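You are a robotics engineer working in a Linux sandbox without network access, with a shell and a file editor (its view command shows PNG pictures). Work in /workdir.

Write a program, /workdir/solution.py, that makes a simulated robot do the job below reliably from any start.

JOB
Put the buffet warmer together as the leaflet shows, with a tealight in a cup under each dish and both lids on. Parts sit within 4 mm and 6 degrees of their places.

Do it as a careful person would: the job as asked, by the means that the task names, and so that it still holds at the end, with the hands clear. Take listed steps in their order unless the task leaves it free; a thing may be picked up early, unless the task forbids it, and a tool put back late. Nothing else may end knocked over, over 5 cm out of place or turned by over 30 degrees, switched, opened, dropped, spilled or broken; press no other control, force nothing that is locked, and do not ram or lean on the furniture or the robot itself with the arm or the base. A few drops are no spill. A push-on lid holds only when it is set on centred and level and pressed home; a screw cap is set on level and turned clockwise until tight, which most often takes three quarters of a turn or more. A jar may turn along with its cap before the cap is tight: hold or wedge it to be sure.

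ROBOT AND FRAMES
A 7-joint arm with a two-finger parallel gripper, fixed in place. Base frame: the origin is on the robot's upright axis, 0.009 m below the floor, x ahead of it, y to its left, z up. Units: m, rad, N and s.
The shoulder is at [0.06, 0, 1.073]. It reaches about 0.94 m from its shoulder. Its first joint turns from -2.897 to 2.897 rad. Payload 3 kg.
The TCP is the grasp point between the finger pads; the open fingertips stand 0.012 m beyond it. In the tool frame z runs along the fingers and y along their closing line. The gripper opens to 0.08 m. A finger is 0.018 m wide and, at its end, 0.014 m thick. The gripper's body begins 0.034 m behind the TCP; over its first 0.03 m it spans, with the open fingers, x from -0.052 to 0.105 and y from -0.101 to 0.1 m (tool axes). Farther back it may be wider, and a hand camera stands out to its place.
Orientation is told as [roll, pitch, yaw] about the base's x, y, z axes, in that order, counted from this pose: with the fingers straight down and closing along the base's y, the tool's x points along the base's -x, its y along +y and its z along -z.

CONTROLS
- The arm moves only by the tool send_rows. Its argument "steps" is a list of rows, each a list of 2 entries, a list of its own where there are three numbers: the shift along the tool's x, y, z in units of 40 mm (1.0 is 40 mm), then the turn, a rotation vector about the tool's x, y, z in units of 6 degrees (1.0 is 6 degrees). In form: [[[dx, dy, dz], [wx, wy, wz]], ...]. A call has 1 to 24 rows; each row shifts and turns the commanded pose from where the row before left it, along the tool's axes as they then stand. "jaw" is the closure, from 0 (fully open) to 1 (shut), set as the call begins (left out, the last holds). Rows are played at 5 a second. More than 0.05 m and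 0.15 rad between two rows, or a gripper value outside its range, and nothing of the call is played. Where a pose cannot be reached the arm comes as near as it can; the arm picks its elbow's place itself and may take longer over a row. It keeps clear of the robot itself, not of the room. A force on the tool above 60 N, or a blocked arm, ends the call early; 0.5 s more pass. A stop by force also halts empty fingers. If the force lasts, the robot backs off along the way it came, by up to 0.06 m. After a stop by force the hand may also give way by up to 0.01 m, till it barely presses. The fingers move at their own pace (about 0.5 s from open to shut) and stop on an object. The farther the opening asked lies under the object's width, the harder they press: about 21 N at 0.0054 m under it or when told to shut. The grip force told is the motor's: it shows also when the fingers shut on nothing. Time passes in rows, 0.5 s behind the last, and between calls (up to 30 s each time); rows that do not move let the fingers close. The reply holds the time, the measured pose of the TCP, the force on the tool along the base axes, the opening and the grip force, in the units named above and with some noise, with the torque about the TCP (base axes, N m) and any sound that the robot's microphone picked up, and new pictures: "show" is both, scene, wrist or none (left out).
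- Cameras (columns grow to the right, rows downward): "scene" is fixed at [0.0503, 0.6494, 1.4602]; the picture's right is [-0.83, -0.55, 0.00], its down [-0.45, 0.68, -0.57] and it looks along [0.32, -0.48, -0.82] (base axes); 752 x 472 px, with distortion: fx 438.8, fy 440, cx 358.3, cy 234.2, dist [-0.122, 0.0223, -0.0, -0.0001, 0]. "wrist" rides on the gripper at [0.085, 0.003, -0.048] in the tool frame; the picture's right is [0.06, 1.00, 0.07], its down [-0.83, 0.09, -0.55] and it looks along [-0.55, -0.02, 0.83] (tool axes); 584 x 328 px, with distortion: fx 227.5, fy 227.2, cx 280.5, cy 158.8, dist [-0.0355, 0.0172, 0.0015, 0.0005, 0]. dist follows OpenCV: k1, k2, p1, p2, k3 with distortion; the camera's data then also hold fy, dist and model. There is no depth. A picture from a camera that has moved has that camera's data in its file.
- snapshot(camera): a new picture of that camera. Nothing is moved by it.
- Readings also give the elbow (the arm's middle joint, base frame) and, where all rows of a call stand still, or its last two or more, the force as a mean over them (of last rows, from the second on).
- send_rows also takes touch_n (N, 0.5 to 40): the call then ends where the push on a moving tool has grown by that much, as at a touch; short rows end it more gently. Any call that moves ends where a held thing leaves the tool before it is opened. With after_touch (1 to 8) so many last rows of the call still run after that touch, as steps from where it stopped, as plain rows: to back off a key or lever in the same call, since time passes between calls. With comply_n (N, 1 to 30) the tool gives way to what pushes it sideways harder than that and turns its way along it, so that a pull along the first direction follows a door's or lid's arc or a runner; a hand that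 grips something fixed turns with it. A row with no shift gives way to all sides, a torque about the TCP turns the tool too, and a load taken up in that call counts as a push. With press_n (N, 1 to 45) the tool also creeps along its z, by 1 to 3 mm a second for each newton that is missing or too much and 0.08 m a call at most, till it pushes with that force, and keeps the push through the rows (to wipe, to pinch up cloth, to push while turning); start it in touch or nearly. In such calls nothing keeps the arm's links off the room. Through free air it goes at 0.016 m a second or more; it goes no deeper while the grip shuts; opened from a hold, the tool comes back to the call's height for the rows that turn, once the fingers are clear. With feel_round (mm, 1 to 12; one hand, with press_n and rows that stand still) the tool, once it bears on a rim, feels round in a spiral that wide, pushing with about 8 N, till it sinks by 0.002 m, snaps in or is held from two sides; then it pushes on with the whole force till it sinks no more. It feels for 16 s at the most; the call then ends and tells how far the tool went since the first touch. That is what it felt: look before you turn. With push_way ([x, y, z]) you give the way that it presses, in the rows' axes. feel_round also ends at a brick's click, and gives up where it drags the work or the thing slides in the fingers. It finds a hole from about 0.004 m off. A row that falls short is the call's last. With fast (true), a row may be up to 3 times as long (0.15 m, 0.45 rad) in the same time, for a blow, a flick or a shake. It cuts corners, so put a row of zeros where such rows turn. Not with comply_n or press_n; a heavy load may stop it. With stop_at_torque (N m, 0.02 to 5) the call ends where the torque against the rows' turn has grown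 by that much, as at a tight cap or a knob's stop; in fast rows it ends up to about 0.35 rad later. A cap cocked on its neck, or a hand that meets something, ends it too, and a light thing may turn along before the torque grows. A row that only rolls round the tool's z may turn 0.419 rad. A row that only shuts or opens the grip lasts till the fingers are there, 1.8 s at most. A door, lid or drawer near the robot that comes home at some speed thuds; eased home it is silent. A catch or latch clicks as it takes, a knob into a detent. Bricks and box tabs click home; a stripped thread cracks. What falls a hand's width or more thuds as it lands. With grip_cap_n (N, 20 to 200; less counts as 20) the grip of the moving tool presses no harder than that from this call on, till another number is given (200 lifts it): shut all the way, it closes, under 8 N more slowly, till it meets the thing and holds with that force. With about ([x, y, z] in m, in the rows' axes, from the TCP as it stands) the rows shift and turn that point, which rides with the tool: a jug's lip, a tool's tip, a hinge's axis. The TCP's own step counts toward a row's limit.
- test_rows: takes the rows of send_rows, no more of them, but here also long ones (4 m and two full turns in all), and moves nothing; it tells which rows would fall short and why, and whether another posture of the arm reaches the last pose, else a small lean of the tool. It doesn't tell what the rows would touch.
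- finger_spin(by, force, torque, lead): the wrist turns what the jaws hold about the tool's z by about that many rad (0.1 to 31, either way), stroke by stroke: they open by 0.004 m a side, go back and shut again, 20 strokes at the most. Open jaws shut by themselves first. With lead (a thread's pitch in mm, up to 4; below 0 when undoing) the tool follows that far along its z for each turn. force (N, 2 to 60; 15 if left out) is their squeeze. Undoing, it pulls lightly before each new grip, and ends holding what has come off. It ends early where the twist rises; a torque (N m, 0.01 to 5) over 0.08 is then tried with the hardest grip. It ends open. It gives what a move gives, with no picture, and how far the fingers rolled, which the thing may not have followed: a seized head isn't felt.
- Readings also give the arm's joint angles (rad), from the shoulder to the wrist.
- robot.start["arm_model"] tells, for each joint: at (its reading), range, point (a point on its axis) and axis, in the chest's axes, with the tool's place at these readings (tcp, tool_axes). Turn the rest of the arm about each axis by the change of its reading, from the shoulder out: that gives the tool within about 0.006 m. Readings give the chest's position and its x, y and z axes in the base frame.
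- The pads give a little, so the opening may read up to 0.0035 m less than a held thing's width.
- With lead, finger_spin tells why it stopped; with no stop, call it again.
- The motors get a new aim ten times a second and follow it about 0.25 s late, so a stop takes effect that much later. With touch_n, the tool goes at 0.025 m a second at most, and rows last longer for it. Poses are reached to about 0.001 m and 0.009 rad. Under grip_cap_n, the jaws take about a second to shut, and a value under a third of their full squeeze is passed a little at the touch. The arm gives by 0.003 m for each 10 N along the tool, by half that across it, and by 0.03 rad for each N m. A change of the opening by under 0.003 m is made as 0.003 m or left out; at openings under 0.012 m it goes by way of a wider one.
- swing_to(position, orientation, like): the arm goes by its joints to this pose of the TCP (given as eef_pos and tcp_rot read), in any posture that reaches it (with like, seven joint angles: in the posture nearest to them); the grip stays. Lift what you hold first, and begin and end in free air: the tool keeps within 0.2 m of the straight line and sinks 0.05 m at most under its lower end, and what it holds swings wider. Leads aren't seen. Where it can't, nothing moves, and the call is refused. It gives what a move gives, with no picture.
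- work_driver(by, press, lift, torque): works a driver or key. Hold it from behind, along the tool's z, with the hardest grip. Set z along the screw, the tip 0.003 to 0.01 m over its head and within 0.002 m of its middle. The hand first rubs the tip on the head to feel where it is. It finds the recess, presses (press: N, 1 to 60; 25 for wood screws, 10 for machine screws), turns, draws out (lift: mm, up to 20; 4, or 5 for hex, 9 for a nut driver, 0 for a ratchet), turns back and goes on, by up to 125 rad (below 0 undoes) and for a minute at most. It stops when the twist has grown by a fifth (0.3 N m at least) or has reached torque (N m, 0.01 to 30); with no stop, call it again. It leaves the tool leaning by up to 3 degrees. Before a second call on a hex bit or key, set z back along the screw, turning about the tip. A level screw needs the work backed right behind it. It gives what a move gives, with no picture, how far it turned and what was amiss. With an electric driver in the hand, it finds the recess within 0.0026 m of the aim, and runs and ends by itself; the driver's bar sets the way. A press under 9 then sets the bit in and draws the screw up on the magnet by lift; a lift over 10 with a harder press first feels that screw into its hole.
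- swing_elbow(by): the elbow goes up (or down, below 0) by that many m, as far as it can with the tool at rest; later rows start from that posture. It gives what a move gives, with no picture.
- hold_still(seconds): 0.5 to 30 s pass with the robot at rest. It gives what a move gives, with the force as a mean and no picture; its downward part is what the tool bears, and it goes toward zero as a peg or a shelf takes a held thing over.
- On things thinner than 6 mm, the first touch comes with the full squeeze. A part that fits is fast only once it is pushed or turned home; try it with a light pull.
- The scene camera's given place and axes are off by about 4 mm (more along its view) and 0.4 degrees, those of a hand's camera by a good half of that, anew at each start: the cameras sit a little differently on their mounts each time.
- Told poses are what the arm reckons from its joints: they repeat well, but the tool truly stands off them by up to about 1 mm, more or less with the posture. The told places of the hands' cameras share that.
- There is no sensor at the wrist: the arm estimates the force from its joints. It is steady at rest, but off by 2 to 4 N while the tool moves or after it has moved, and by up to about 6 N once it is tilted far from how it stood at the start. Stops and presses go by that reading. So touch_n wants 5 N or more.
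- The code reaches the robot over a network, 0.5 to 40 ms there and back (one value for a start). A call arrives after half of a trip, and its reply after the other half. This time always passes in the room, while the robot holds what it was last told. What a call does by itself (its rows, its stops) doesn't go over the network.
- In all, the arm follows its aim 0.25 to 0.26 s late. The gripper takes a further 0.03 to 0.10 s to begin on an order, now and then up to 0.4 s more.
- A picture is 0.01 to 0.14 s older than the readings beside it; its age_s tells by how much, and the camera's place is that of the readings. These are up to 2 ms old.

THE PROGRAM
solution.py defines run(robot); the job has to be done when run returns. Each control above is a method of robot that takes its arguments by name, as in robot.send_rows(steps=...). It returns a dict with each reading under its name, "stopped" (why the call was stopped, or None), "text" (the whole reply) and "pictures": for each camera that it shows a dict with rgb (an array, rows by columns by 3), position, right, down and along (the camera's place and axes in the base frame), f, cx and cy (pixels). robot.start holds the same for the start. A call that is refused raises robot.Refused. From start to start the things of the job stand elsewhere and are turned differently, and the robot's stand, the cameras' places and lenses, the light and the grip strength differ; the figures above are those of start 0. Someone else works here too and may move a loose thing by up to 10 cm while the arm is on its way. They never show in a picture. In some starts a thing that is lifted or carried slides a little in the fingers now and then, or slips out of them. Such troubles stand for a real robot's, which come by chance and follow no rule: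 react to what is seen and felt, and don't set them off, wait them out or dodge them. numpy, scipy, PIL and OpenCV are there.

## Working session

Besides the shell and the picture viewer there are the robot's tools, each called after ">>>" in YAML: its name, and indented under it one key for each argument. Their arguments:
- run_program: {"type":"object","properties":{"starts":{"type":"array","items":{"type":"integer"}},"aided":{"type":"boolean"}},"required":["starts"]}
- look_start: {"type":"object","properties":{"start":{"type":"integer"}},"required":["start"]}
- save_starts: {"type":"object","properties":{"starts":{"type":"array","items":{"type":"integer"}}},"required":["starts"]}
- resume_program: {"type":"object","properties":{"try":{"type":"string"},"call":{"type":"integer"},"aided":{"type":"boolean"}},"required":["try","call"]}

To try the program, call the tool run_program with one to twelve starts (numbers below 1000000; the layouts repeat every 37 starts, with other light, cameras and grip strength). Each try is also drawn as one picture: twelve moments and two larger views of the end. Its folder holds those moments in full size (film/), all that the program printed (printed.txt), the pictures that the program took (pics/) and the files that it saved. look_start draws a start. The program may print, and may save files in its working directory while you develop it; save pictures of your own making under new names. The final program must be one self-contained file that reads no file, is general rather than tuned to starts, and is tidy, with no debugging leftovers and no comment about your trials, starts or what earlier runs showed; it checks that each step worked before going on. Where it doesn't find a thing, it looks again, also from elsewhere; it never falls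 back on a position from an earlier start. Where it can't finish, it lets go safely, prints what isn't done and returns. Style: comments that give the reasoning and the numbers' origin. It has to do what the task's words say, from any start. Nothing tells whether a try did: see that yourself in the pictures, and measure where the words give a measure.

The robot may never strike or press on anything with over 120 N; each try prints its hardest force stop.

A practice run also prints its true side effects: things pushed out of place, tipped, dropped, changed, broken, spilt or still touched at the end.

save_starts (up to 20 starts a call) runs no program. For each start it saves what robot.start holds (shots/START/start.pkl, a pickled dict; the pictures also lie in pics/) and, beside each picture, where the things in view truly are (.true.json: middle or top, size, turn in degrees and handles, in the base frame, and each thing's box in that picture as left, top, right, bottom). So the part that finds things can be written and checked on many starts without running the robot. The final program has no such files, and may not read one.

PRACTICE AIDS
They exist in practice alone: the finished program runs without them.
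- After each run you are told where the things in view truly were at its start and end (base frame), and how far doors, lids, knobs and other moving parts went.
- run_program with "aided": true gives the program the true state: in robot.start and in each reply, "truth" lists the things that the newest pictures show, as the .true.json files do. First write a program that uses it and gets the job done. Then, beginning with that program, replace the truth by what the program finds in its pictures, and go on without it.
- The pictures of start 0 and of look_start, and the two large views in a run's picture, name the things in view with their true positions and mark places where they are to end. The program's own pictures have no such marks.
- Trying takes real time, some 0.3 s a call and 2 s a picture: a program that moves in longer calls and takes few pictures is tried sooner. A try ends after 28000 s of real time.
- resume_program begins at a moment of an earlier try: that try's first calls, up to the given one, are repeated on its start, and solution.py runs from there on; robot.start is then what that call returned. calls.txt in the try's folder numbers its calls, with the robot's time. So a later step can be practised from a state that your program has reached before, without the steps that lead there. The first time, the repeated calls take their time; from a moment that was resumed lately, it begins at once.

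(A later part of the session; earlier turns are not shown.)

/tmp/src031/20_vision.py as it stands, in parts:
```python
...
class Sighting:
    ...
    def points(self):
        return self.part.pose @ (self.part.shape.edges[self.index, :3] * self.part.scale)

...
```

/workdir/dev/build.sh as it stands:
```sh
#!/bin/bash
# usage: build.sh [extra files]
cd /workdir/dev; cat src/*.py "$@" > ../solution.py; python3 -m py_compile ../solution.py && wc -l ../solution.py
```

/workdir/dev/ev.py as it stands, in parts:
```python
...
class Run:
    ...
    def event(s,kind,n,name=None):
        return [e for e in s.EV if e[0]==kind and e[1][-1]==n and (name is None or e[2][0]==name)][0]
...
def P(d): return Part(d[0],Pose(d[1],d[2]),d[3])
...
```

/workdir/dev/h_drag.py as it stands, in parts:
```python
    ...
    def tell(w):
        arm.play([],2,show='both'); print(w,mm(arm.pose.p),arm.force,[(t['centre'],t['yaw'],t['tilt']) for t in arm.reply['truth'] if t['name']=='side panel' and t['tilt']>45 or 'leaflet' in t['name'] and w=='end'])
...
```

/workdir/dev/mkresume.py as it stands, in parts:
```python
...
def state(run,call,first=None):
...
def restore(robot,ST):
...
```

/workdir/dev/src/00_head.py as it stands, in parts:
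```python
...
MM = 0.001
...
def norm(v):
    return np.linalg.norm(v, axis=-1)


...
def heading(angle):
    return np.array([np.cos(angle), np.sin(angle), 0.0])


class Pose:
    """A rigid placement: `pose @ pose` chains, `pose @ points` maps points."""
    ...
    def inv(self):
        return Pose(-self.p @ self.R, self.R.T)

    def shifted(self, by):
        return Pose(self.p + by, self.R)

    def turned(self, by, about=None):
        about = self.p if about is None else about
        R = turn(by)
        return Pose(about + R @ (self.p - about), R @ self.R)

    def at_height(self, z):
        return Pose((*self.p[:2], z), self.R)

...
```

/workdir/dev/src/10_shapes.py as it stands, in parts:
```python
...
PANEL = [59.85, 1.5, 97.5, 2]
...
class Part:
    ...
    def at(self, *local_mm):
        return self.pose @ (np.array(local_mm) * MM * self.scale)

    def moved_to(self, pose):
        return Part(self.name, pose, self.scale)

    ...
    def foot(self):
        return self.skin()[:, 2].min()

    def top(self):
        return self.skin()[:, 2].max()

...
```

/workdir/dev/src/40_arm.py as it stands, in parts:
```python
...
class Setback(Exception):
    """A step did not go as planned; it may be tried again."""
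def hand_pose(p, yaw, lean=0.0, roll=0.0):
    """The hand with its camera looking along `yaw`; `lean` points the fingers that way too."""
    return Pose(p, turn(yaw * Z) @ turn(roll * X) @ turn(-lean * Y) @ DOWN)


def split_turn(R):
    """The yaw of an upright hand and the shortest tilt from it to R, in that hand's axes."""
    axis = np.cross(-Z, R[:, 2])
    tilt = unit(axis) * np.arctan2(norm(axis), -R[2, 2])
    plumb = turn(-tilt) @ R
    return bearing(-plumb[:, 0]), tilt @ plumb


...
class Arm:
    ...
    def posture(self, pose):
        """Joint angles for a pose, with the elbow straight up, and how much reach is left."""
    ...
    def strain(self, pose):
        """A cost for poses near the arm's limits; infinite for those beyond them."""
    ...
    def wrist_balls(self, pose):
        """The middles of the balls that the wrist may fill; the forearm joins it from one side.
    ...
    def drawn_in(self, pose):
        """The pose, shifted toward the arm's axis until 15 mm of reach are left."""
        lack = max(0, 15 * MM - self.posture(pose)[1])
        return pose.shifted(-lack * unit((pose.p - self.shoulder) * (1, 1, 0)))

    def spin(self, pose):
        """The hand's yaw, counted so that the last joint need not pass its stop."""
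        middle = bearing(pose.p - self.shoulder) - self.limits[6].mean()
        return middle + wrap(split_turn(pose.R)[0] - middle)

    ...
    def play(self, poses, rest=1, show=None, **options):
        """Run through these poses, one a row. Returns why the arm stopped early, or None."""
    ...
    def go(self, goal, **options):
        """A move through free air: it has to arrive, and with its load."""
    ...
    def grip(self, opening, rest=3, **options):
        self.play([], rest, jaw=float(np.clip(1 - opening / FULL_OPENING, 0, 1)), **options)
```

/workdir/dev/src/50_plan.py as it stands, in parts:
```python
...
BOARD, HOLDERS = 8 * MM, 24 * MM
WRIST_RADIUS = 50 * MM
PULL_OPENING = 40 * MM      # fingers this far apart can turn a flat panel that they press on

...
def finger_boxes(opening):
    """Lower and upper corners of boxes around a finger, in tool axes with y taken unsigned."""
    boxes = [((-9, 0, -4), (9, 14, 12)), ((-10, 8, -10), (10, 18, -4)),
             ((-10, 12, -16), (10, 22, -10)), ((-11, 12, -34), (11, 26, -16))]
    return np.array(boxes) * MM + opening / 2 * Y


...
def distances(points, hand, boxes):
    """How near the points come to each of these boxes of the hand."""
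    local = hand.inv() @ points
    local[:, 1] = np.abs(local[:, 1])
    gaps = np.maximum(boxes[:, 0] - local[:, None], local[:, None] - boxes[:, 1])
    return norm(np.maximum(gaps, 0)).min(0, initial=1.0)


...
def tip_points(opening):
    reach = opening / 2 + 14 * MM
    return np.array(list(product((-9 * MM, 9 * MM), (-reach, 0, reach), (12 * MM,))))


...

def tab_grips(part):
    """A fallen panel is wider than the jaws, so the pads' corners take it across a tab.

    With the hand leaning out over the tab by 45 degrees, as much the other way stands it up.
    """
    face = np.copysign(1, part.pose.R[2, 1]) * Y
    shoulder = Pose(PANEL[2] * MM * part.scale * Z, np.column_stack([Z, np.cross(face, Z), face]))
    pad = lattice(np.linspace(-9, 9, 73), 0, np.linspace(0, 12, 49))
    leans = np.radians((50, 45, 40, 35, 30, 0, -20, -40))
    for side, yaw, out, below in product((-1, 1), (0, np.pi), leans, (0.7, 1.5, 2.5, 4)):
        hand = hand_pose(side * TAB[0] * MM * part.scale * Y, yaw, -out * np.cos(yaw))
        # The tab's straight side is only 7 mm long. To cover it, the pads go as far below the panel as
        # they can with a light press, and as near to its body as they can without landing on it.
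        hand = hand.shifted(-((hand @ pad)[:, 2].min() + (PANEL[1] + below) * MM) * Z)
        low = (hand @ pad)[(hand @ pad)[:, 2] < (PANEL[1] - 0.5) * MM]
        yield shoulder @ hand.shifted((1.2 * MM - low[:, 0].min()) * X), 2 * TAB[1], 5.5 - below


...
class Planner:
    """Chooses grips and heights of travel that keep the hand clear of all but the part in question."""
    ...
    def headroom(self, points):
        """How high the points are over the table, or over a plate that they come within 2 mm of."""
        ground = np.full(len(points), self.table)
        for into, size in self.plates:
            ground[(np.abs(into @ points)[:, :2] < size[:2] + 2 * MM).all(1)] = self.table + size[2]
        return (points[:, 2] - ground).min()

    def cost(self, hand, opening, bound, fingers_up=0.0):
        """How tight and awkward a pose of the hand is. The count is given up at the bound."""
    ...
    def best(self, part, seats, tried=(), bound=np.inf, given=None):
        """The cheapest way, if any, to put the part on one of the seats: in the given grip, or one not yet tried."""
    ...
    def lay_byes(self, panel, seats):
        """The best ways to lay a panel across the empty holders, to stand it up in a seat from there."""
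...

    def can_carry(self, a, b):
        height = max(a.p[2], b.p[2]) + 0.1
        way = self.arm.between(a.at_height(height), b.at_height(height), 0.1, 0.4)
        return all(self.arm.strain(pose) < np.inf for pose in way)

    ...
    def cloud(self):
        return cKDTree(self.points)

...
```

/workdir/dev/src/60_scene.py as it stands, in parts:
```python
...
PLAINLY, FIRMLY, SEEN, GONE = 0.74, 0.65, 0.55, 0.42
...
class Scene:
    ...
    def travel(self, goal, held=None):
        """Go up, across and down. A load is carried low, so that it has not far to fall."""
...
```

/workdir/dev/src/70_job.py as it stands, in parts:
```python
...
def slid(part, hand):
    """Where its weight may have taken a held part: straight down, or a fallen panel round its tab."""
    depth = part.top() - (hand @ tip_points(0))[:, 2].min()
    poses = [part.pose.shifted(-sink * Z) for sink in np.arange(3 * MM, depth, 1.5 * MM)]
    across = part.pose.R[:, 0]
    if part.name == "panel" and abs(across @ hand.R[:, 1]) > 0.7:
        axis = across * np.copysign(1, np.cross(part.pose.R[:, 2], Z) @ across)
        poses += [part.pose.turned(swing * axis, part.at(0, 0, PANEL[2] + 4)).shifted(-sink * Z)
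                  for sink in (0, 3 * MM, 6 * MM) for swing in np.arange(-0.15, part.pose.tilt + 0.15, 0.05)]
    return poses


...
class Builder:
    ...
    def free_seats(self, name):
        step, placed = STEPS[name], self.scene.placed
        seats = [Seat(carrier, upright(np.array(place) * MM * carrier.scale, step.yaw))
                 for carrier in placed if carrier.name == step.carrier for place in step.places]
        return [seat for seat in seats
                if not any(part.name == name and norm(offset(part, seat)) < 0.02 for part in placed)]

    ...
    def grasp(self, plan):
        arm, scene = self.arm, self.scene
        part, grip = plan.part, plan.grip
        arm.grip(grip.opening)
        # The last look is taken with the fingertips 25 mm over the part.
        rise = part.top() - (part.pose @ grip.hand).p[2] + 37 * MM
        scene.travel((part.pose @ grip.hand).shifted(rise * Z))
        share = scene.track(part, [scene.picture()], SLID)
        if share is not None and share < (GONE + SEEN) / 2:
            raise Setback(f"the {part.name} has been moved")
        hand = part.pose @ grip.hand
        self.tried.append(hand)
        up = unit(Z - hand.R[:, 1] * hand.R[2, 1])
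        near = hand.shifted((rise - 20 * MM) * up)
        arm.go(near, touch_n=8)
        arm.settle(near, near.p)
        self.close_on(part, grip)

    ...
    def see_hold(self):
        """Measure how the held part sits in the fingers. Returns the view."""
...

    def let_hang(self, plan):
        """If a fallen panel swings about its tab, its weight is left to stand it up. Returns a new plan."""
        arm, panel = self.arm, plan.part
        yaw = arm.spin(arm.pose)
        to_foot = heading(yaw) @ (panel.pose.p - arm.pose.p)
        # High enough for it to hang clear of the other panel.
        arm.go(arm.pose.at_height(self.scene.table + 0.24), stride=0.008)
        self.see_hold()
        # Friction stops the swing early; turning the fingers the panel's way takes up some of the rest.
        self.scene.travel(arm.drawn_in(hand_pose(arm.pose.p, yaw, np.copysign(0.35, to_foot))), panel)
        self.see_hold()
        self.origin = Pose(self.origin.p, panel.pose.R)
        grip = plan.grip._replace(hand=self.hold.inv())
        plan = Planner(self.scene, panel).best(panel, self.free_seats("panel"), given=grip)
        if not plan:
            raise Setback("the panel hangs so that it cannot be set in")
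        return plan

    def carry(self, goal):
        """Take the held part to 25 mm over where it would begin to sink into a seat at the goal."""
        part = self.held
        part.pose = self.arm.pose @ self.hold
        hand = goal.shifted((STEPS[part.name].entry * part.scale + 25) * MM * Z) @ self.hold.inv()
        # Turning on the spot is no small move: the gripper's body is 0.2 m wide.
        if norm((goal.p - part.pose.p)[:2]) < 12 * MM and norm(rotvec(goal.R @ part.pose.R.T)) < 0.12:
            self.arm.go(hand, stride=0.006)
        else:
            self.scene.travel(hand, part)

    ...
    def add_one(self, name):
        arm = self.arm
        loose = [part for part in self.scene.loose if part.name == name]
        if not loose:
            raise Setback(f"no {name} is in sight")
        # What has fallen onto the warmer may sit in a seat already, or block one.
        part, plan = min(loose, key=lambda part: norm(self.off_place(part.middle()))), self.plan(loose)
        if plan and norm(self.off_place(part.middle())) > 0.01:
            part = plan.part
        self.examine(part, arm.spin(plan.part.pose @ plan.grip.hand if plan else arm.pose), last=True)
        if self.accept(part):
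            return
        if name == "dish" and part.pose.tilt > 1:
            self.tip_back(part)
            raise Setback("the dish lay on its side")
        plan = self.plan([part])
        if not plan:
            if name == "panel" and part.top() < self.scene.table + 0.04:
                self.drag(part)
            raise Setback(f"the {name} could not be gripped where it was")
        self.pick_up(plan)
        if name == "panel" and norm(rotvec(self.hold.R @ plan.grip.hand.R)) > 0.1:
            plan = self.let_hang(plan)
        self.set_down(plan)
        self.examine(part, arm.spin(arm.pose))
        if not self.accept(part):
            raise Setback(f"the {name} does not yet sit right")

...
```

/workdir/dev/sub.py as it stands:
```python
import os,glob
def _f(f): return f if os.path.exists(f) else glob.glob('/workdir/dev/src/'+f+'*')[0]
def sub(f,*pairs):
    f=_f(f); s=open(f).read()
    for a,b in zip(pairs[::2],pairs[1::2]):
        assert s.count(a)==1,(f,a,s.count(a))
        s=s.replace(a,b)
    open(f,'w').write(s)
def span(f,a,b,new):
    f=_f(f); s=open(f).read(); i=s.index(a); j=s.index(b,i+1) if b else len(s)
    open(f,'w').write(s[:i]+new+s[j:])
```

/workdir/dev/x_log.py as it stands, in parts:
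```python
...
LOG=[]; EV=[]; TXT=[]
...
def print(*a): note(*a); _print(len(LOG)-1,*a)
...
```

>>> resume_program:
  try: "036_start119"
  call: 210
  aided: true

```text
start 119: the program ran to its end; ended at 1045 s after 296 calls; force stops 0; side effects: none; picture: runs/039_start119/film.png
truly, at the start (base frame, m): warmer base middle [0.453, 0.59, 0.75], turned -33.0 degrees; top frame middle [0.331, 0.457, 0.751], turned -49.0 degrees; side panel middle [0.603, 0.409, 0.795], turned 142.0 degrees; burner cup middle [0.648, 0.22, 0.745], turned -99.0 degrees; tealight middle [0.515, 0.304, 0.756], turned -153.0 degrees; small steel dish middle [0.177, 0.805, 0.769], turned -127.0 degrees; small steel lid middle [0.283, 0.666, 0.761], turned -65.0 degrees; side panel middle [0.623, 0.457, 0.795], turned 147.0 degrees; burner cup middle [0.729, 0.334, 0.745], turned -117.0 degrees; tealight middle [0.588, 0.286, 0.756], turned -156.0 degrees; small steel dish middle [0.043, 0.723, 0.769], turned 83.0 degrees; small steel lid middle [0.146, 0.622, 0.761], turned -58.0 degrees; slotted board middle [0.568, 0.363, 0.749], turned -34.0 degrees
truly, at the end (base frame, m): warmer base middle [0.453, 0.59, 0.75], turned -33.0 degrees; top frame middle [0.331, 0.457, 0.751], turned -49.0 degrees; side panel middle [0.359, 0.652, 0.796], turned -123.0 degrees; burner cup middle [0.496, 0.562, 0.753], turned -52.0 degrees; tealight middle [0.409, 0.619, 0.761], turned -139.0 degrees; small steel dish middle [0.177, 0.805, 0.769], turned -127.0 degrees; small steel lid middle [0.283, 0.666, 0.761], turned -65.0 degrees; side panel middle [0.667, 0.436, 0.766], turned 28.0 degrees; burner cup middle [0.41, 0.619, 0.753], turned -64.0 degrees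; tealight middle [0.496, 0.561, 0.761], turned -160.0 degrees; small steel dish middle [0.043, 0.723, 0.769], turned 83.0 degrees; small steel lid middle [0.146, 0.622, 0.761], turned -58.0 degrees; slotted board middle [0.568, 0.363, 0.749], turned -34.0 degrees; buffet warmer leaflet middle [0.685, 0.743, 0.87], turned -46.0 degrees
19 Setback: the panel has been moved.
38 Setback: the panel has been moved.
63 Setback: the part slipped out of the fingers.
82 Setback: the panel has been moved.
116 Setback: the part slipped out of the fingers.
213 Setback: the panel hangs so that it cannot be set in.
261 Setback: the panel does not yet sit right.
296 Setback: the part slipped out of the fingers.
Traceback (most recent call last):
  File "solution.py", line 2150, in run
    try: hook(b); judge(spy)
         ~~~~^^^
  File "solution.py", line 2158, in hook
    def hook(b): upto(b,'panel',8)
                 ~~~~^^^^^^^^^^^^^
  File "solution.py", line 2157, in upto
    b.build(); b.withdraw()
    ~~~~~~~^^
  File "solution.py", line 2040, in build
    raise Setback("there were too many setbacks")
<run_path>.Setback: there were too many setbacks
```

```bash
cd /workdir/runs; grep -v "tealight\|cup\|frame" 039_start119/notes.txt | sed 's/ before err.*//; s/foot \[[^]]*\]//; s/; the commanded pose is//; s/the force on the tool changed by as much as was.*\[\(.*\)\] \[/touch [\1] [/' | cut -c1-170
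```

```text
  2 STOCK
 10 track panel 4 0.09 [0.0, 0.0, 0.0] err [31.6, 22.8, 83.3] tilt 0.3/84
 10 track panel 4 0.15 [0.0, 0.0, 0.0] err [12.1, -24.1, 31.8] tilt 0.2/84
 10 stock: missing [] [('panel', 'err [-0.5, -0.5, -0.2] tilt 89.5/90'), ('panel', 'err [-0.4, 0.3, 0.3] tilt 82.8/84')] 14s
 15 track panel 2 0.83 [0.0, -0.0, 0.1] err [-0.5, 0.4, 0.8] tilt 83.0/84
 15 PICK panel cost 1.89 [-31.5, 9.4, 100.9] lean [ 0. 60. -0.] q [ 0.81  0.79  0.    1.67  0.15  0.29 -0.29] ('base', 0)
 19 track panel 1 0.48 [0.0, 0.0, 0.0] err [-0.5, 0.4, 0.8] tilt 83.0/84
 19 Setback: the panel has been moved.
 21 STOCK
 29 stock: missing [] [] 1s
 34 track panel 2 0.82 [0.0, 0.0, 0.0] err [-0.3, 0.2, 0.9] tilt 83.1/84
 34 PICK panel cost 1.86 [-31.5, 9.4, 100.9] lean [ 0. 60. -0.] q [ 0.81  0.79  0.    1.66  0.14  0.29 -0.28] ('base', 0)
 38 track panel 1 0.21 [0.0, 0.0, 0.0] err [-0.3, 0.2, 0.9] tilt 83.1/84
 38 Setback: the panel has been moved.
 40 STOCK
 48 stock: missing [] [] 1s
 53 track panel 2 0.88 [-0.0, -0.0, -0.0] err [-0.4, 0.5, 0.3] tilt 83.0/84
 53 PICK panel cost 1.99 [31.5, 9.5, 100.1] lean [ 0. 55. -0.] q [ 0.69  0.8   0.    1.63  0.49  0.26 -0.72] ('base', 0)
 57 track panel 1 0.62 [-0.7, -1.7, 0.0] err [-1.3, -1.0, 0.3] tilt 83.0/84
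 60   held 0.0194 27.0 [ 0.691  0.712  0.03   1.932  1.311  0.087 -1.541]
 62   in hand panel [-3.1, -0.1, 3.2] [ 0.5 16.6  0.4]  0.0194 err [-0.9, 0.2, -0.6] tilt 66.4/66
 63    send_rows stopped in row 5: the held thing left the tool  [0.5865, 0.3737, 0.8364] [0.5, -1.4, -0.6] 0.0
 63 Setback: the part slipped out of the fingers.
 65 STOCK
 73 track panel 4 0.21 [0.0, 0.0, 0.0] err [-5.3, -12.4, 42.9] tilt 66.4/84
 73 stock: missing [] [('panel', 'err [-1.1, -0.1, 0.4] tilt 82.9/84')] 7s
 78 track panel 2 0.83 [-0.0, -0.0, -0.0] err [-0.8, -0.1, 1.1] tilt 83.6/84
 78 PICK panel cost 1.98 [-31.5, 9.5, 100.1] lean [ 0. 55. -0.] q [ 0.73  0.85  0.    1.52  0.02  0.27 -0.11] ('base', 0)
 82 track panel 1 0.31 [0.0, 0.0, 0.0] err [-0.8, -0.1, 1.1] tilt 83.6/84
 82 Setback: the panel has been moved.
 84 STOCK
 92 stock: missing [] [] 1s
 97 track panel 2 0.75 [0.0, -0.0, -0.0] err [-1.0, -0.0, 0.5] tilt 83.3/84
 97 PICK panel cost 1.94 [-31.5, 9.5, 100.1] lean [ 0. 55. -0.] q [ 0.74  0.85  0.    1.51  0.03  0.28 -0.11] ('base', 0)
101 track panel 1 0.53 [0.0, 0.0, 0.0] err [-1.0, -0.0, 0.5] tilt 83.3/84
109   held 0.0197 26.9 [ 1.016  0.749 -0.143  1.906  1.534  0.016 -1.415]
111   in hand panel [-3.7, -0.0, 1.8] [-0.6 18.1  0.3]  0.0197 err [-0.5, -0.6, -0.4] tilt 65.5/66
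113   in hand panel [-6.3, 0.1, 2.9] [-1.4 35.3  0.1]  0.0197 err [-1.1, -0.5, -0.7] tilt 30.1/30
115   in hand panel [-0.5, -0.2, 0.1] [-0.   0.9 -0. ]  0.0197 err [-0.7, -0.0, -0.4] tilt 20.4/20
116    send_rows stopped in row 13: the held thing left the tool [0.5586, 0.5255, 0.9138] [-0.5, -0.2, 0.8] 0.0
116 Setback: the part slipped out of the fingers.
118 STOCK
126 track panel 4 0.89 [0.7, 1.6, 2.6] err [-0.9, 0.1, -0.9] tilt 95.0/95
126 track panel 4 0.12 [0.0, 0.0, 0.0] err [1.4, -15.4, 91.6] tilt 4.7/90
150 stock: missing [] [('panel', 'err [-0.9, -0.4, -0.3] tilt 89.7/90')] 102s
155 track panel 2 0.89 [-0.0, -0.0, 0.0] err [-0.9, -0.1, -0.3] tilt 95.2/95
155 PICK panel cost 1.53 [-31.5, 8.9, 98.1] lean [  0. 110.  -0.] q [ 0.67  0.72  0.    1.82 -0.12  0.85 -0.22] ('board', 0)
159 track panel 1 0.65 [-0.2, -0.1, -0.0] err [-1.2, -0.1, -0.3] tilt 95.2/95
167   held 0.0201 26.8 [ 1.251  0.86  -0.625  1.803  0.499  0.918 -0.602]
169   in hand panel [-2.7, 0.1, -1.1] [-0.9 17.7 -0.2]  0.0201 err [-0.2, -0.2, 0.3] tilt 77.5/76
172   in hand panel [-5.1, -0.1, -3.0] [-1.3 33.  -0.1]  0.0201 err [-1.2, 0.5, 0.1] tilt 44.4/44
174   in hand panel [-1.6, 0.1, -1.4] [-0.1 14.2 -0.3]  0.0201 err [-0.9, -0.5, -0.7] tilt 64.9/65
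177   in hand panel [-0.3, -0.0, 0.3] [0.1 0.2 0.1]  0.0201 err [-0.4, -0.9, -0.3] tilt 0.0/0
177 track base 1 0.91 [0.2, -0.4, 0.0] err [0.2, -0.7, 0.2] tilt 0.2/0
184   down True [0.1, -0.3, -0.7] [-2.5  1.8 -1.9]
193 track panel 2 0.90 [-0.0, -0.0, 0.0] err [-0.7, -0.6, 0.6] tilt 0.1/0
193   seat panel [0.4, 0.4, 0.4] tilt 0.1 yaw 0.2
198 track panel 2 0.92 [0.0, -0.0, -0.0] err [-0.8, -0.0, -0.6] tilt 90.3/90
198 PICK panel cost 1.63 [-31.5, 6.5, 100.4] lean [  0. -90.   0.] q [ 0.76  1.11  0.    1.1   0.05  0.94 -0.19] ('board', 0)
202 track panel 1 0.85 [0.2, 0.0, 0.1] err [-0.7, -0.0, -0.6] tilt 90.3/90
207   held 0.0201 27.2 [ 1.072  1.194 -0.52   1.07   0.623  1.037 -0.417]
209   in hand panel [2.2, 0.5, -1.2] [  1.7 -14.9  -0.2]  0.0201 err [-0.9, 0.3, -0.6] tilt 75.5/75
211   in hand panel [1.2, 0.2, -1.0] [ 0.5 -9.5  0.1]  0.0201 err [0.0, -0.4, -0.5] tilt 65.9/66
213   in hand panel [-0.1, -0.6, 0.0] [ 0.  -0.2  0.1]  0.0201 err [0.0, -0.4, -0.7] tilt 85.5/85
213 Setback: the panel hangs so that it cannot be set in.
220 STOCK
229 track panel 4 0.61 [-0.8, -1.0, -5.9] err [0.2, -0.1, 0.8] tilt 85.8/85
229 track panel 4 0.63 [-0.4, 0.4, -1.4] err [0.0, 0.0, 0.2] tilt 84.9/85
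229 stock: missing [] [] 1s
234 track panel 2 0.65 [1.6, -0.4, 1.3] err [1.0, 0.1, 0.3] tilt 86.4/85
234 track panel 2 0.66 [0.2, -0.1, 0.3] err [1.1, 0.2, 0.3] tilt 86.7/85
234 PICK panel cost 2.18 [-31.5, 6.5, 100.4] lean [  0. -90.   0.] q [ 0.75  0.95  0.    1.42  0.19  0.75 -0.34] ('board', 0)
238 track panel 1 0.83 [0.8, -0.1, -0.0] err [1.6, 0.3, 0.3] tilt 86.7/85
242   held 0.0197 26.9 [ 0.791  0.949 -0.051  1.414  0.248  0.757 -0.372]
244   in hand panel [2.3, 0.1, -2.1] [ 1.4 -2.8  1.3]  0.0197 err [-0.8, -0.2, 0.2] tilt 84.0/84
247   in hand panel [-0.1, 0.1, -0.1] [-0.1 -0.2  0.1]  0.0197 err [-0.6, 0.3, 0.2] tilt 90.0/90
252   down True [-0.4, 0.7, 0.5] [-0.5 -0.1  1.1]
261 track panel 2 0.95 [-0.8, 3.0, 0.8] err [-0.6, -0.6, -0.1] tilt 90.2/90
261 track panel 2 0.95 [0.0, 0.0, 0.0] err [-0.6, -0.5, -0.1] tilt 90.2/90
261 Setback: the panel does not yet sit right.
263 STOCK
271 stock: missing [] [] 1s
276 track panel 2 0.91 [-0.0, 0.2, -0.4] err [-1.0, -0.5, 0.1] tilt 0.1/0
281 track panel 2 0.85 [0.0, -0.0, 0.0] err [-0.5, -0.4, -0.1] tilt 90.3/90
281 PICK panel cost 2.07 [31.5, 9.4, 100.9] lean [  0. -60.   0.] q [ 0.84  1.28  0.    0.75 -0.32  1.54 -0.59] ('base', 0)
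285 track panel 1 0.71 [0.0, 0.1, 0.0] err [-0.5, -0.3, -0.1] tilt 90.3/90
293   held 0.0197 26.7 [ 0.906  1.293 -0.157  0.74  -0.166  1.539 -0.628]
295   in hand panel [3.7, 0.3, 1.0] [ -0.3 -14.7  -0.1]  0.0197 err [-0.8, 0.3, -0.0] tilt 75.6/76
296    send_rows stopped in row 12: the held thing left the tool [0.5782, 0.4809, 0.8848] [-3.2, 1.0, -1.2] 0.0
296 Setback: the part slipped out of the fingers.
```

```bash
cd /workdir/dev; python3 ev.py 039_start119:track:38:panel 039_start119:track:82:panel
```

```text
(no output)
```

View /workdir/view/ev.png

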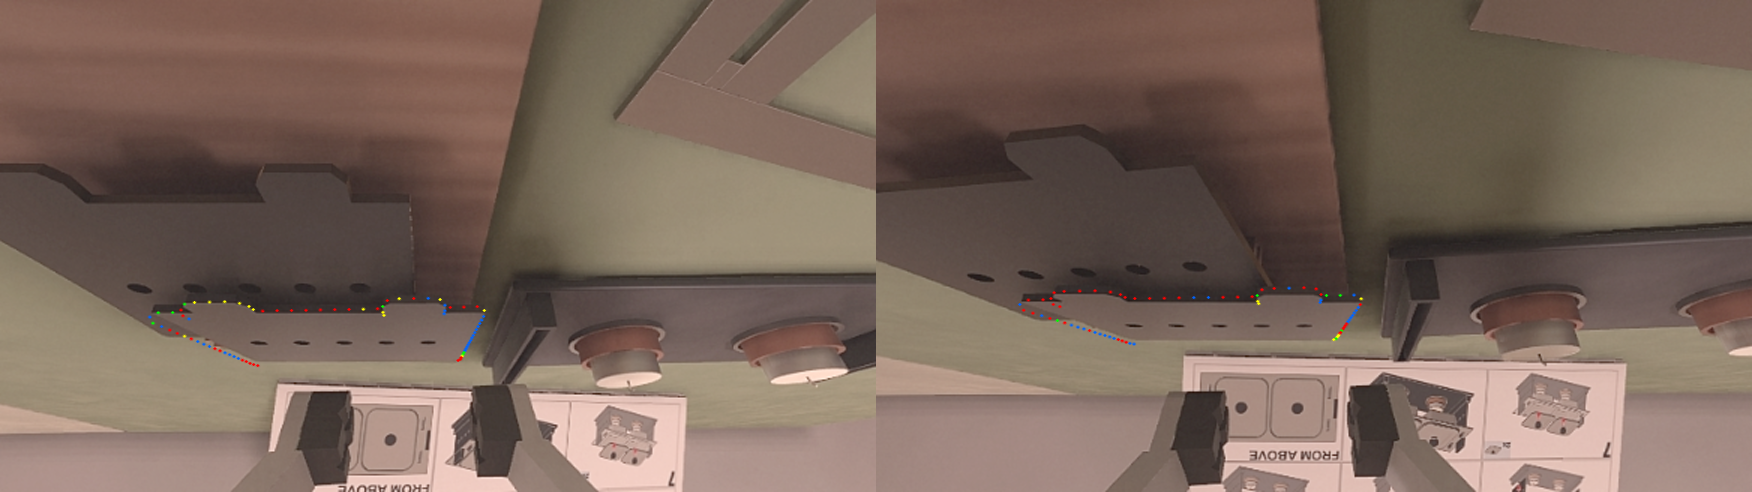

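```bash
cd /workdir/dev; cat > /tmp/e.py <<'E'
from sub import *
sub('70','''        if share is not None and share < (GONE + SEEN) / 2:
''','''        # From so low, a fallen panel's black paint may shine; there the fingers have to tell.
        if share is not None and share < (GONE + SEEN) / 2 and not is_flat(part):
''',
'''    across = part.pose.R[:, 0]
    if part.name == "panel" and abs(across @ hand.R[:, 1]) > 0.7:
        axis = across * np.copysign(1, np.cross(part.pose.R[:, 2], Z) @ across)
        poses += [part.pose.turned(swing * axis, part.at(0, 0, PANEL[2] + 4)).shifted(-sink * Z)
''','''    axis = rising_axis(part.pose)
    if part.name == "panel" and abs(axis @ hand.R[:, 1]) > 0.7:
        poses += [part.pose.turned(swing * axis, part.at(*PINCHED_TAB)).shifted(-sink * Z)
''',
'plan = self.let_hang(plan)','plan = self.stand_up(plan)',
'''            if name == "panel" and part.top() < self.scene.table + 0.04:
''','''            if is_flat(part):
''')
span('70','    def let_hang','    def carry','''    def stand_up(self, plan):
        """A panel that hangs and swings works out of the pads, so it is raised on its foot. Returns a new plan."""
        arm, panel = self.arm, plan.part
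        planner = Planner(self.scene, panel)
        arm.play(planner.raising(panel, arm.pose))
        arm.go(arm.pose.at_height(self.scene.table + 0.16), stride=0.008)
        self.see_hold()
        self.origin = Pose(self.origin.p, panel.pose.R)
        plan = planner.best(panel, self.free_seats("panel"), given=plan.grip._replace(hand=self.hold.inv()))
        if not plan:
            raise Setback("the panel hangs so that it cannot be set in")
        return plan

''')
sub('50','''def tab_grips(part):''','''def is_flat(part):
    return part.name == "panel" and part.top() - part.foot() < 0.04


def rising_axis(pose):
    """A panel's own x, in the sense in which a turn about it stands the panel up."""
    return pose.R[:, 0] * np.copysign(1, np.cross(pose.R[:, 2], Z) @ pose.R[:, 0])


def tab_grips(part):''',
'''PULL_OPENING = 40 * MM ''','''PINCHED_TAB = (0, 0, PANEL[2] + 4)      # on the line about which a panel swings when it is held by a tab
PULL_OPENING = 40 * MM ''',
'''    def can_carry(self''','''    def raising(self, panel, hand):
        """Poses of the hand that raise a panel by its tab while its foot stays where it is.

        The hand first turns alone, to within 50 degrees of the panel; then with it, as far as it easily can.
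        """
        step, pose, way = 0.05 * rising_axis(panel.pose), panel.pose, []
        while np.cross(pose.R[:, 2], Z) @ step > 0:
            options = {}
            if hand.R[:, 2] @ pose.R[:, 2] < -np.cos(np.radians(50)):
                pose, hand = pose.turned(step), hand.turned(step, pose.p)
                options[hand] = self.cost(hand, self.arm.opening, np.inf)
            hand = hand.turned(-step, panel.moved_to(pose).at(*PINCHED_TAB))
            options[hand] = self.cost(hand, self.arm.opening, np.inf) + 0.2
            hand = min(options, key=options.get)
            if options[hand] == np.inf:
                break
            way.append(hand)
        return way

    def can_carry(self''')
E
PYTHONPATH=. python3 /tmp/e.py; ./build.sh x_log.py; cat > t49.py <<'E'
from mkresume import *
run='039_start119'; R=Run(run)
for n in (62,111,169,209,295):
    e=R.event('hand',n); p=P(e[3])
    b=restore(types.SimpleNamespace(start=R.LOG[2][2]),state('036_start119',210)); s=b.scene; s.loose=[]; s.placed=[P(d) for d in e[4]]; b.arm.opening=.02
    way=Planner(s).raising(p,R.pose(n))
    print(n,len(way),[int(np.degrees(split_turn(h.R)[1][1])) for h in way],'rise %.3f'%(way[-1].p[2]-s.table) if way else '', 'q6 %.2f'%min(b.arm.posture(h)[0][5] for h in way+[R.pose(n)]))
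E
python3 t49.py
```

```text
2155 ../solution.py
62 24 [-27, -27, -27, -27, -27, -27, -27, -27, -27, -24, -22, -19, -16, -13, -10, -7, -4, -2, 0, 3, 6, 9, 12, 15] rise 0.124 q6 0.18
111 6 [-25, -25, -25, -25, -25, -25] rise 0.088 q6 0.27
169 10 [11, 8, 6, 3, 0, -2, -5, -8, -11, -13] rise 0.046 q6 0.15
209 3 [3, 6, 9] rise 0.055 q6 0.98
295 27 [27, 24, 21, 19, 16, 13, 10, 7, 4, 1, 0, -3, -6, -9, -12, -15, -18, -21, -23, -26, -29, -32, -35, -38, -41, -41, -41] rise 0.128 q6 0.47
```

```bash
cd /workdir/dev; cat >> t49.py <<'E'
    pl=Planner(s); arm=b.arm; hand=way[-1]; near = pl.points[norm(pl.points - hand @ (-0.1 * Z)) < 0.17]; q,sp=arm.posture(hand)
    print('   head %.0f hull %.0f body %.0f fing %.1f strain %.1f (spare %.0f q567 %s) ball %.0f'%(pl.headroom(hand@tip_points(.02))*1e3,((hand@pl.hull)[:,2].min()-pl.table-BOARD)*1e3,distances(near,hand,pl.body).min()*1e3,distances(near,hand,finger_boxes(.02)).min()*1e3,arm.strain(hand),sp*1e3,q[4:].round(1),(pl.cloud.query(arm.wrist_balls(hand))[0].min()-WRIST_RADIUS)*1e3))
E
python3 t49.py | grep head
```

```text
   head 108 hull 143 body 1000 fing 1000.0 strain 0.1 (spare 11 q567 [-0.1  1.5 -0.2]) ball 220
   head 66 hull 77 body 76 fing 49.7 strain 0.2 (spare 132 q567 [-0.2  0.3  0.3]) ball 151
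   head 25 hull 60 body 48 fing 37.2 strain 1.0 (spare 249 q567 [ 0.4  0.2 -0.7]) ball 160
   head 41 hull 73 body 64 fing 26.7 strain 0.4 (spare 6 q567 [ 0.   1.3 -0.2]) ball 186
   head 105 hull 86 body 1000 fing 1000.0 strain 0.6 (spare 210 q567 [ 1.4  0.6 -2.1]) ball 231
```

```bash
cd /workdir/dev; cat > /tmp/e.py <<'E'
from sub import *
span('70','    def stand_up','    def carry','''    def stand_up(self, plan):
        """Make use of it if a fallen panel swings about its tab. Returns a new plan."""
        arm, panel = self.arm, plan.part
        planner, seats, yaw = Planner(self.scene, panel), self.free_seats("panel"), arm.spin(arm.pose)
        to_foot = heading(yaw) @ (panel.pose.p - arm.pose.p)
        leans_out = self.hold.R[2, 2] < -np.cos(np.radians(55))
        if leans_out:
            # Swinging under its whole weight, it would work its way out of the pads' corners.
            arm.play(planner.raising(panel, arm.pose))
        arm.go(arm.pose.at_height(self.scene.table + 0.17), stride=0.008)
        self.see_hold()
        if not leans_out:
            # Friction stops the swing early; turning the fingers the panel's way takes up some of the rest.
            self.scene.travel(arm.drawn_in(hand_pose(arm.pose.p + 0.07 * Z, yaw, np.copysign(0.35, to_foot))), panel)
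            self.see_hold()
        self.origin = Pose(self.origin.p, panel.pose.R)
        grip = plan.grip._replace(hand=self.hold.inv())
        plan = planner.best(panel, seats, given=grip) or planner.best(panel, planner.lay_byes(panel, seats), given=grip)
        if not plan:
            raise Setback("the panel hangs so that it cannot be set in")
        return plan

''')
span('50','    def raising','    def can_carry','''    def raising(self, panel, hand):
        """Poses that raise a panel by its tab while its foot stays down. The hand turns along where it easily can."""
        step, way = 0.05 * rising_axis(panel.pose), []
        while np.cross(panel.pose.R[:, 2], Z) @ step > 0:
            panel, hand = panel.moved_to(panel.pose.turned(step)), hand.turned(step, panel.pose.p)
            costs = {pose: self.cost(pose, self.arm.opening, np.inf) + 0.2 * (pose is not hand)
                     for pose in (hand, hand.turned(-step, panel.at(*PINCHED_TAB)))}
            hand = min(costs, key=costs.get)
            if costs[hand] == np.inf:
                break
            way.append(hand)
        return way

''')
E
PYTHONPATH=. python3 /tmp/e.py; ./build.sh x_log.py; sed -i 's/for n in (62,111,169,209,295)/for n in (62,111,295)/' t49.py; cat >> t49.py <<'E'
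    print('   tilt',np.degrees(p.pose.tilt),[(round(arm.strain(h),2),arm.posture(h)[0][4:].round(2).tolist()) for h in (hand,hand.shifted(.005*Z))])
E
python3 t49.py
```

```text
2158 ../solution.py
62 24 [-27, -27, -27, -27, -27, -27, -27, -27, -27, -24, -22, -19, -16, -13, -10, -7, -4, -2, 0, 3, 6, 9, 12, 15] rise 0.124 q6 0.18
   head 108 hull 143 body 1000 fing 1000.0 strain 0.1 (spare 11 q567 [-0.1  1.5 -0.2]) ball 220
   tilt 66.37667179711762 [(np.float64(0.05), [-0.08, 1.47, -0.25]), (np.float64(0.05), [-0.08, 1.48, -0.25])]
111 6 [-25, -25, -25, -25, -25, -25] rise 0.088 q6 0.27
   head 66 hull 77 body 76 fing 49.7 strain 0.2 (spare 132 q567 [-0.2  0.3  0.3]) ball 151
   tilt 65.53772553889341 [(np.float64(0.16), [-0.23, 0.27, 0.27]), (inf, [-0.44, 0.14, 0.48])]
295 27 [27, 24, 21, 19, 16, 13, 10, 7, 4, 1, 0, -3, -6, -9, -12, -15, -18, -21, -23, -26, -29, -32, -35, -38, -41, -41, -41] rise 0.128 q6 0.47
   head 105 hull 86 body 1000 fing 1000.0 strain 0.6 (spare 210 q567 [ 1.4  0.6 -2.1]) ball 231
   tilt 75.64692514067806 [(np.float64(0.57), [1.35, 0.57, -2.09]), (np.float64(0.54), [1.34, 0.57, -2.08])]
```

```bash
cd /workdir/dev; cat > /tmp/e.py <<'E'
from sub import *
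span('50','    def raising','    def can_carry','''    def raising(self, panel, hand):
        """Poses, if any, that raise a panel by its tab while its foot stays down.

        The hand turns along with it as far as it can; by the rest, the tab turns between the pads.
        """
        foot, tab, axis = panel.pose.p, panel.at(*PINCHED_TAB), rising_axis(panel.pose)
        angle = np.arctan2(np.cross(panel.pose.R[:, 2], Z) @ axis, panel.pose.R[2, 2])
        for rest in np.linspace(0, 1, 11):
            way = [hand.turned(-rest * swing * axis, tab).turned(swing * axis, foot)
                   for swing in np.linspace(0, angle, 23)]
            if (self.arm.strain(way[-1]) < 0.5
                    and all(distances(self.points, pose, self.body).min() > 3 * MM for pose in way)):
                return way
        return []

''')
E
PYTHONPATH=. python3 /tmp/e.py; ./build.sh x_log.py; python3 t49.py | grep -v "^  "; python3 mkresume.py 036_start119 210; ./build.sh x_log.py x_resume.py h_panel.py
```

```text
2160 ../solution.py
62 23 [-27, -25, -24, -22, -20, -18, -16, -15, -13, -11, -9, -7, -6, -4, -2, 0, 1, 2, 4, 6, 8, 10, 12] rise 0.125 q6 0.17
111 23 [-28, -26, -24, -22, -20, -18, -16, -14, -12, -10, -7, -5, -3, -1, 0, 2, 4, 6, 8, 10, 12, 14, 17] rise 0.120 q6 0.05
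295 23 [30, 27, 24, 21, 18, 15, 11, 8, 5, 2, 0, -3, -6, -9, -12, -15, -18, -22, -25, -28, -31, -34, -37] rise 0.128 q6 0.47
2187 ../solution.py
```

>>> resume_program:
  try: "036_start119"
  call: 210
  aided: true

```text
start 119: the program ran to its end; ended at 1364 s after 384 calls; force stops 0; side effects: the hand isn't clear of warmer side1; picture: runs/040_start119/film.png
truly, at the start (base frame, m): warmer base middle [0.453, 0.59, 0.75], turned -33.0 degrees; top frame middle [0.331, 0.457, 0.751], turned -49.0 degrees; side panel middle [0.603, 0.409, 0.795], turned 142.0 degrees; burner cup middle [0.648, 0.22, 0.745], turned -99.0 degrees; tealight middle [0.515, 0.304, 0.756], turned -153.0 degrees; small steel dish middle [0.177, 0.805, 0.769], turned -127.0 degrees; small steel lid middle [0.283, 0.666, 0.761], turned -65.0 degrees; side panel middle [0.623, 0.457, 0.795], turned 147.0 degrees; burner cup middle [0.729, 0.334, 0.745], turned -117.0 degrees; tealight middle [0.588, 0.286, 0.756], turned -156.0 degrees; small steel dish middle [0.043, 0.723, 0.769], turned 83.0 degrees; small steel lid middle [0.146, 0.622, 0.761], turned -58.0 degrees; slotted board middle [0.568, 0.363, 0.749], turned -34.0 degrees
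truly, at the end (base frame, m): warmer base middle [0.453, 0.59, 0.75], turned -33.0 degrees; top frame middle [0.331, 0.457, 0.751], turned -49.0 degrees; side panel middle [0.359, 0.652, 0.796], turned -123.0 degrees; burner cup middle [0.497, 0.561, 0.753], turned -51.0 degrees; tealight middle [0.409, 0.619, 0.761], turned -139.0 degrees; small steel dish middle [0.177, 0.805, 0.769], turned -127.0 degrees; small steel lid middle [0.283, 0.666, 0.761], turned -65.0 degrees; side panel middle [0.66, 0.506, 0.739], turned 147.0 degrees; burner cup middle [0.409, 0.619, 0.753], turned -64.0 degrees; tealight middle [0.497, 0.56, 0.761], turned -160.0 degrees; small steel dish middle [0.043, 0.723, 0.769], turned 83.0 degrees; small steel lid middle [0.146, 0.622, 0.761], turned -58.0 degrees; slotted board middle [0.587, 0.368, 0.75], turned -39.0 degrees; buffet warmer leaflet middle [0.685, 0.743, 0.87], turned -46.0 degrees
31 Setback: the part slipped out of the fingers.
64 Setback: a panel has not been found.
191 Setback: the panel cannot be made out.
216 Setback: the part slipped out of the fingers.
270 Setback: the fingers missed the panel.
319 Setback: the fingers missed the panel.
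350 Setback: the fingers missed the panel.
384 Setback: the fingers missed the panel.
Traceback (most recent call last):
  File "solution.py", line 2179, in run
    try: hook(b); judge(spy)
         ~~~~^^^
  File "solution.py", line 2187, in hook
    def hook(b): upto(b,'panel',8)
                 ~~~~^^^^^^^^^^^^^
  File "solution.py", line 2186, in upto
    b.build(); b.withdraw()
    ~~~~~~~^^
  File "solution.py", line 2069, in build
    raise Setback("there were too many setbacks")
<run_path>.Setback: there were too many setbacks
```

```bash
cd /workdir/dev; cat > nt.sh <<'E'
#!/bin/bash
# nt.sh RUN FROM TO [exclude-regex]
awk -v a=$2 -v b=$3 '$1>=a && $1<=b' /workdir/runs/$1/notes.txt | grep -Ev "${4:-zzzz}" | sed 's/ before err.*//; s/foot \[[^]]*\]//; s/; the commanded pose is//; s/send_rows stopped in //; s/the force on the tool changed[^[]*/touch /; s/, /,/g' | cut -c1-170
E
chmod +x nt.sh; ./nt.sh 040_start119 10 325 "tealight|cup|frame|STOCK"
```

```text
 10 track panel 4 0.10 [0.0,0.0,0.0] err [31.6,22.8,83.3] tilt 0.3/84
 10 track panel 4 0.17 [0.0,0.0,0.0] err [12.1,-24.1,31.8] tilt 0.2/84
 10 stock: missing [] [('panel','err [-0.5,-0.5,-0.2] tilt 89.5/90'),('panel','err [-0.4,0.3,0.3] tilt 82.8/84')] 14s
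 15 track panel 2 0.85 [-0.0,0.0,-0.0] err [-0.5,0.3,0.6] tilt 83.2/84
 15 PICK panel cost 1.90 [-31.5,9.4,100.9] lean [ 0. 60. -0.] q [ 0.81  0.79  0.    1.66  0.15  0.29 -0.29] ('base',0)
 19 track panel 1 0.33 [0.0,0.0,0.0] err [-0.5,0.3,0.6] tilt 83.2/84
 27   held 0.0194 26.9 [ 0.726  0.672  0.082  2.066  0.801  0.005 -0.988]
 29   in hand panel [-3.3,0.1,1.5] [-0.5 17.8  0.7]  0.0197 err [-0.5,0.1,-0.8] tilt 65.4/65
 30    row 18: the held thing left the tool [0.5718,0.4622,0.8567] [-0.5,0.2,-0.1] 0.0
 31 Setback: the part slipped out of the fingers.
 41 track panel 4 0.87 [0.1,-2.4,6.5] err [-1.1,-0.6,-0.1] tilt 102.5/102
 41 track panel 4 0.13 [0.0,0.0,0.0] err [-20.6,-2.8,105.4] tilt 36.5/73
 64 stock: missing ['panel'] [] 102s
 64 Setback: a panel has not been found.
100 stock: missing [] [('panel','err [4.4,8.2,-3.8] tilt 107.3/73')] 107s
105 track panel 2 0.91 [-0.0,0.0,-0.0] err [-1.2,-0.7,0.3] tilt 102.2/102
105 PICK panel cost 4.51 [31.5,10.4,97.6] lean [  0. 110.  -0.] q [ 0.56  0.74  0.    1.83 -0.09  0.7  -0.34] ('board',0)
109 track panel 1 0.89 [0.0,-0.4,-0.0] err [-1.2,-1.1,0.3] tilt 102.2/102
117   held 0.0197 27.3 [ 0.97   0.799 -0.426  1.82   0.375  0.737 -0.641]
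119   in hand panel [-3.0,-0.2,-0.9] [ 0.6 18.7  0.4]  0.0197 err [-1.0,-0.9,-0.1] tilt 83.4/83
121   in hand panel [-10.5,0.4,-0.5] [ 1.6 47.  -0.4]  0.0197 err [-0.4,0.3,0.5] tilt 36.7/37
123   in hand panel [-5.0,0.3,-2.0] [ 1.2 24.8 -0.5]  0.0197 err [-0.2,0.2,-0.0] tilt 39.5/39
126   in hand panel [-0.2,0.2,-0.2] [-0.   0.8 -0. ]  0.0197 err [-0.5,-0.2,0.2] tilt 0.8/1
126 track base 1 0.98 [-0.1,0.1,-0.0] err [-0.2,-0.4,0.3] tilt 0.1/0
130   down True [0.7,-0.5,-0.6] [-2.3  0.  -0.7]
139 track panel 2 0.92 [-0.0,0.0,0.0] err [-1.2,-0.3,0.4] tilt 2.2/2
139   seat panel [-0.1,-1.6,0.1] tilt 2.2 yaw -0.1
144 track panel 2 0.92 [0.0,0.1,-0.3] err [-0.9,-0.1,-0.0] tilt 2.3/2
144 PICK panel cost 0.08 [0.0,0.0,75.8] lean [0. 0. 0.] q [ 1.15  0.84  0.    1.47 -0.05  0.85  0.2 ] ('base',0)
148 track panel 1 0.93 [0.1,0.0,0.0] err [-0.8,-0.1,-0.0] tilt 2.3/2
151   held 0.0027 26.7 [ 1.436  0.878 -0.363  1.454  0.312  0.878  0.003]
161 track panel 2 0.90 [-0.0,-0.3,-0.9] err [-0.9,-0.6,0.6] tilt 2.0/2
165 track panel 2 0.90 [0.1,0.0,0.0] err [-0.8,-0.6,0.6] tilt 2.0/2
165 PICK panel cost 0.97 [9.3,0.0,87.9] lean [0. 0. 0.] q [ 1.15  0.84  0.    1.42 -0.04  0.89  0.19] ('base',0)
169 track panel 1 0.95 [-0.1,-0.1,-0.0] err [-1.0,-0.7,0.6] tilt 2.0/2
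172   held 0.0024 26.7 [ 1.412  0.874 -0.344  1.421  0.295  0.902  0.01 ]
186 track panel 2 0.91 [0.1,-0.1,-2.6] err [-0.5,-0.2,0.3] tilt 0.3/0
191 track panel 2 0.55 [0.0,0.0,0.0] err [-5.1,-3.9,0.1] tilt 106.8/76
191 track panel 2 0.55 [0.0,0.0,0.0] err [-5.1,-3.9,0.1] tilt 106.8/76
191 Setback: the panel cannot be made out.
201 track panel 4 0.52 [0.0,0.0,0.0] err [-5.1,-3.9,0.1] tilt 106.8/76
201 stock: missing [] [('panel','err [-0.4,-0.5,0.3] tilt 76.4/76')] 5s
206 track panel 2 0.79 [-0.0,0.0,-0.0] err [-0.2,-0.6,0.4] tilt 75.9/76
206 PICK panel cost 2.27 [-31.5,9.3,99.9] lean [ 0. 45. -0.] q [ 0.78  0.94  0.    1.41  0.39  0.28 -0.56] ('base',0)
210 track panel 1 0.41 [0.0,0.0,0.0] err [-0.2,-0.6,0.4] tilt 75.9/76
213   held 0.0218 26.9 [ 0.724  0.834  0.087  1.759  1.131  0.054 -1.337]
215   in hand panel [2.8,0.1,1.3] [ -0.9 -11.    1.1]  0.0218 err [-5.1,-8.6,22.7] tilt 86.9/65
216    row 7: the held thing left the tool  [0.5907,0.4575,0.851] [1.2,0.2,0.3] 0.0
216 Setback: the part slipped out of the fingers.
227 track panel 4 0.21 [0.0,0.0,0.0] err [-16.8,-26.2,96.3] tilt 86.8/90
253 stock: missing [] [('panel','err [4.7,8.4,-0.5] tilt 90.3/90')] 100s
260 track panel 2 0.71 [0.0,0.0,0.0] err [4.9,8.2,0.1] tilt 90.2/90
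260 PICK panel cost 7.08 [31.5,12.2,96.9] lean [   0. -110.    0.] q [ 0.75  1.27  0.    0.96  0.15  0.58 -0.36] ('board',0)
264 track panel 1 0.56 [0.0,-0.3,-0.0] err [4.8,8.0,0.1] tilt 90.2/90
270 Setback: the fingers missed the panel.
304 stock: missing [] [('panel','err [4.7,8.2,-0.1] tilt 90.0/90')] 86s
311 track panel 2 0.72 [0.0,0.0,0.0] err [5.2,8.4,0.0] tilt 90.2/90
311 PICK panel cost 7.94 [-31.5,12.2,96.9] lean [   0. -110.    0.] q [ 0.67  1.41  0.    0.68  0.16  0.72 -0.43] ('board',0)
315 track panel 1 0.63 [-0.1,0.1,-0.0] err [5.1,8.5,-0.0] tilt 90.2/90
319 Setback: the fingers missed the panel.
```

```bash
cd /workdir/dev; python3 ev.py 040_start119:track:260:panel 040_start119:track:191:panel
```

```text
(no output)
```

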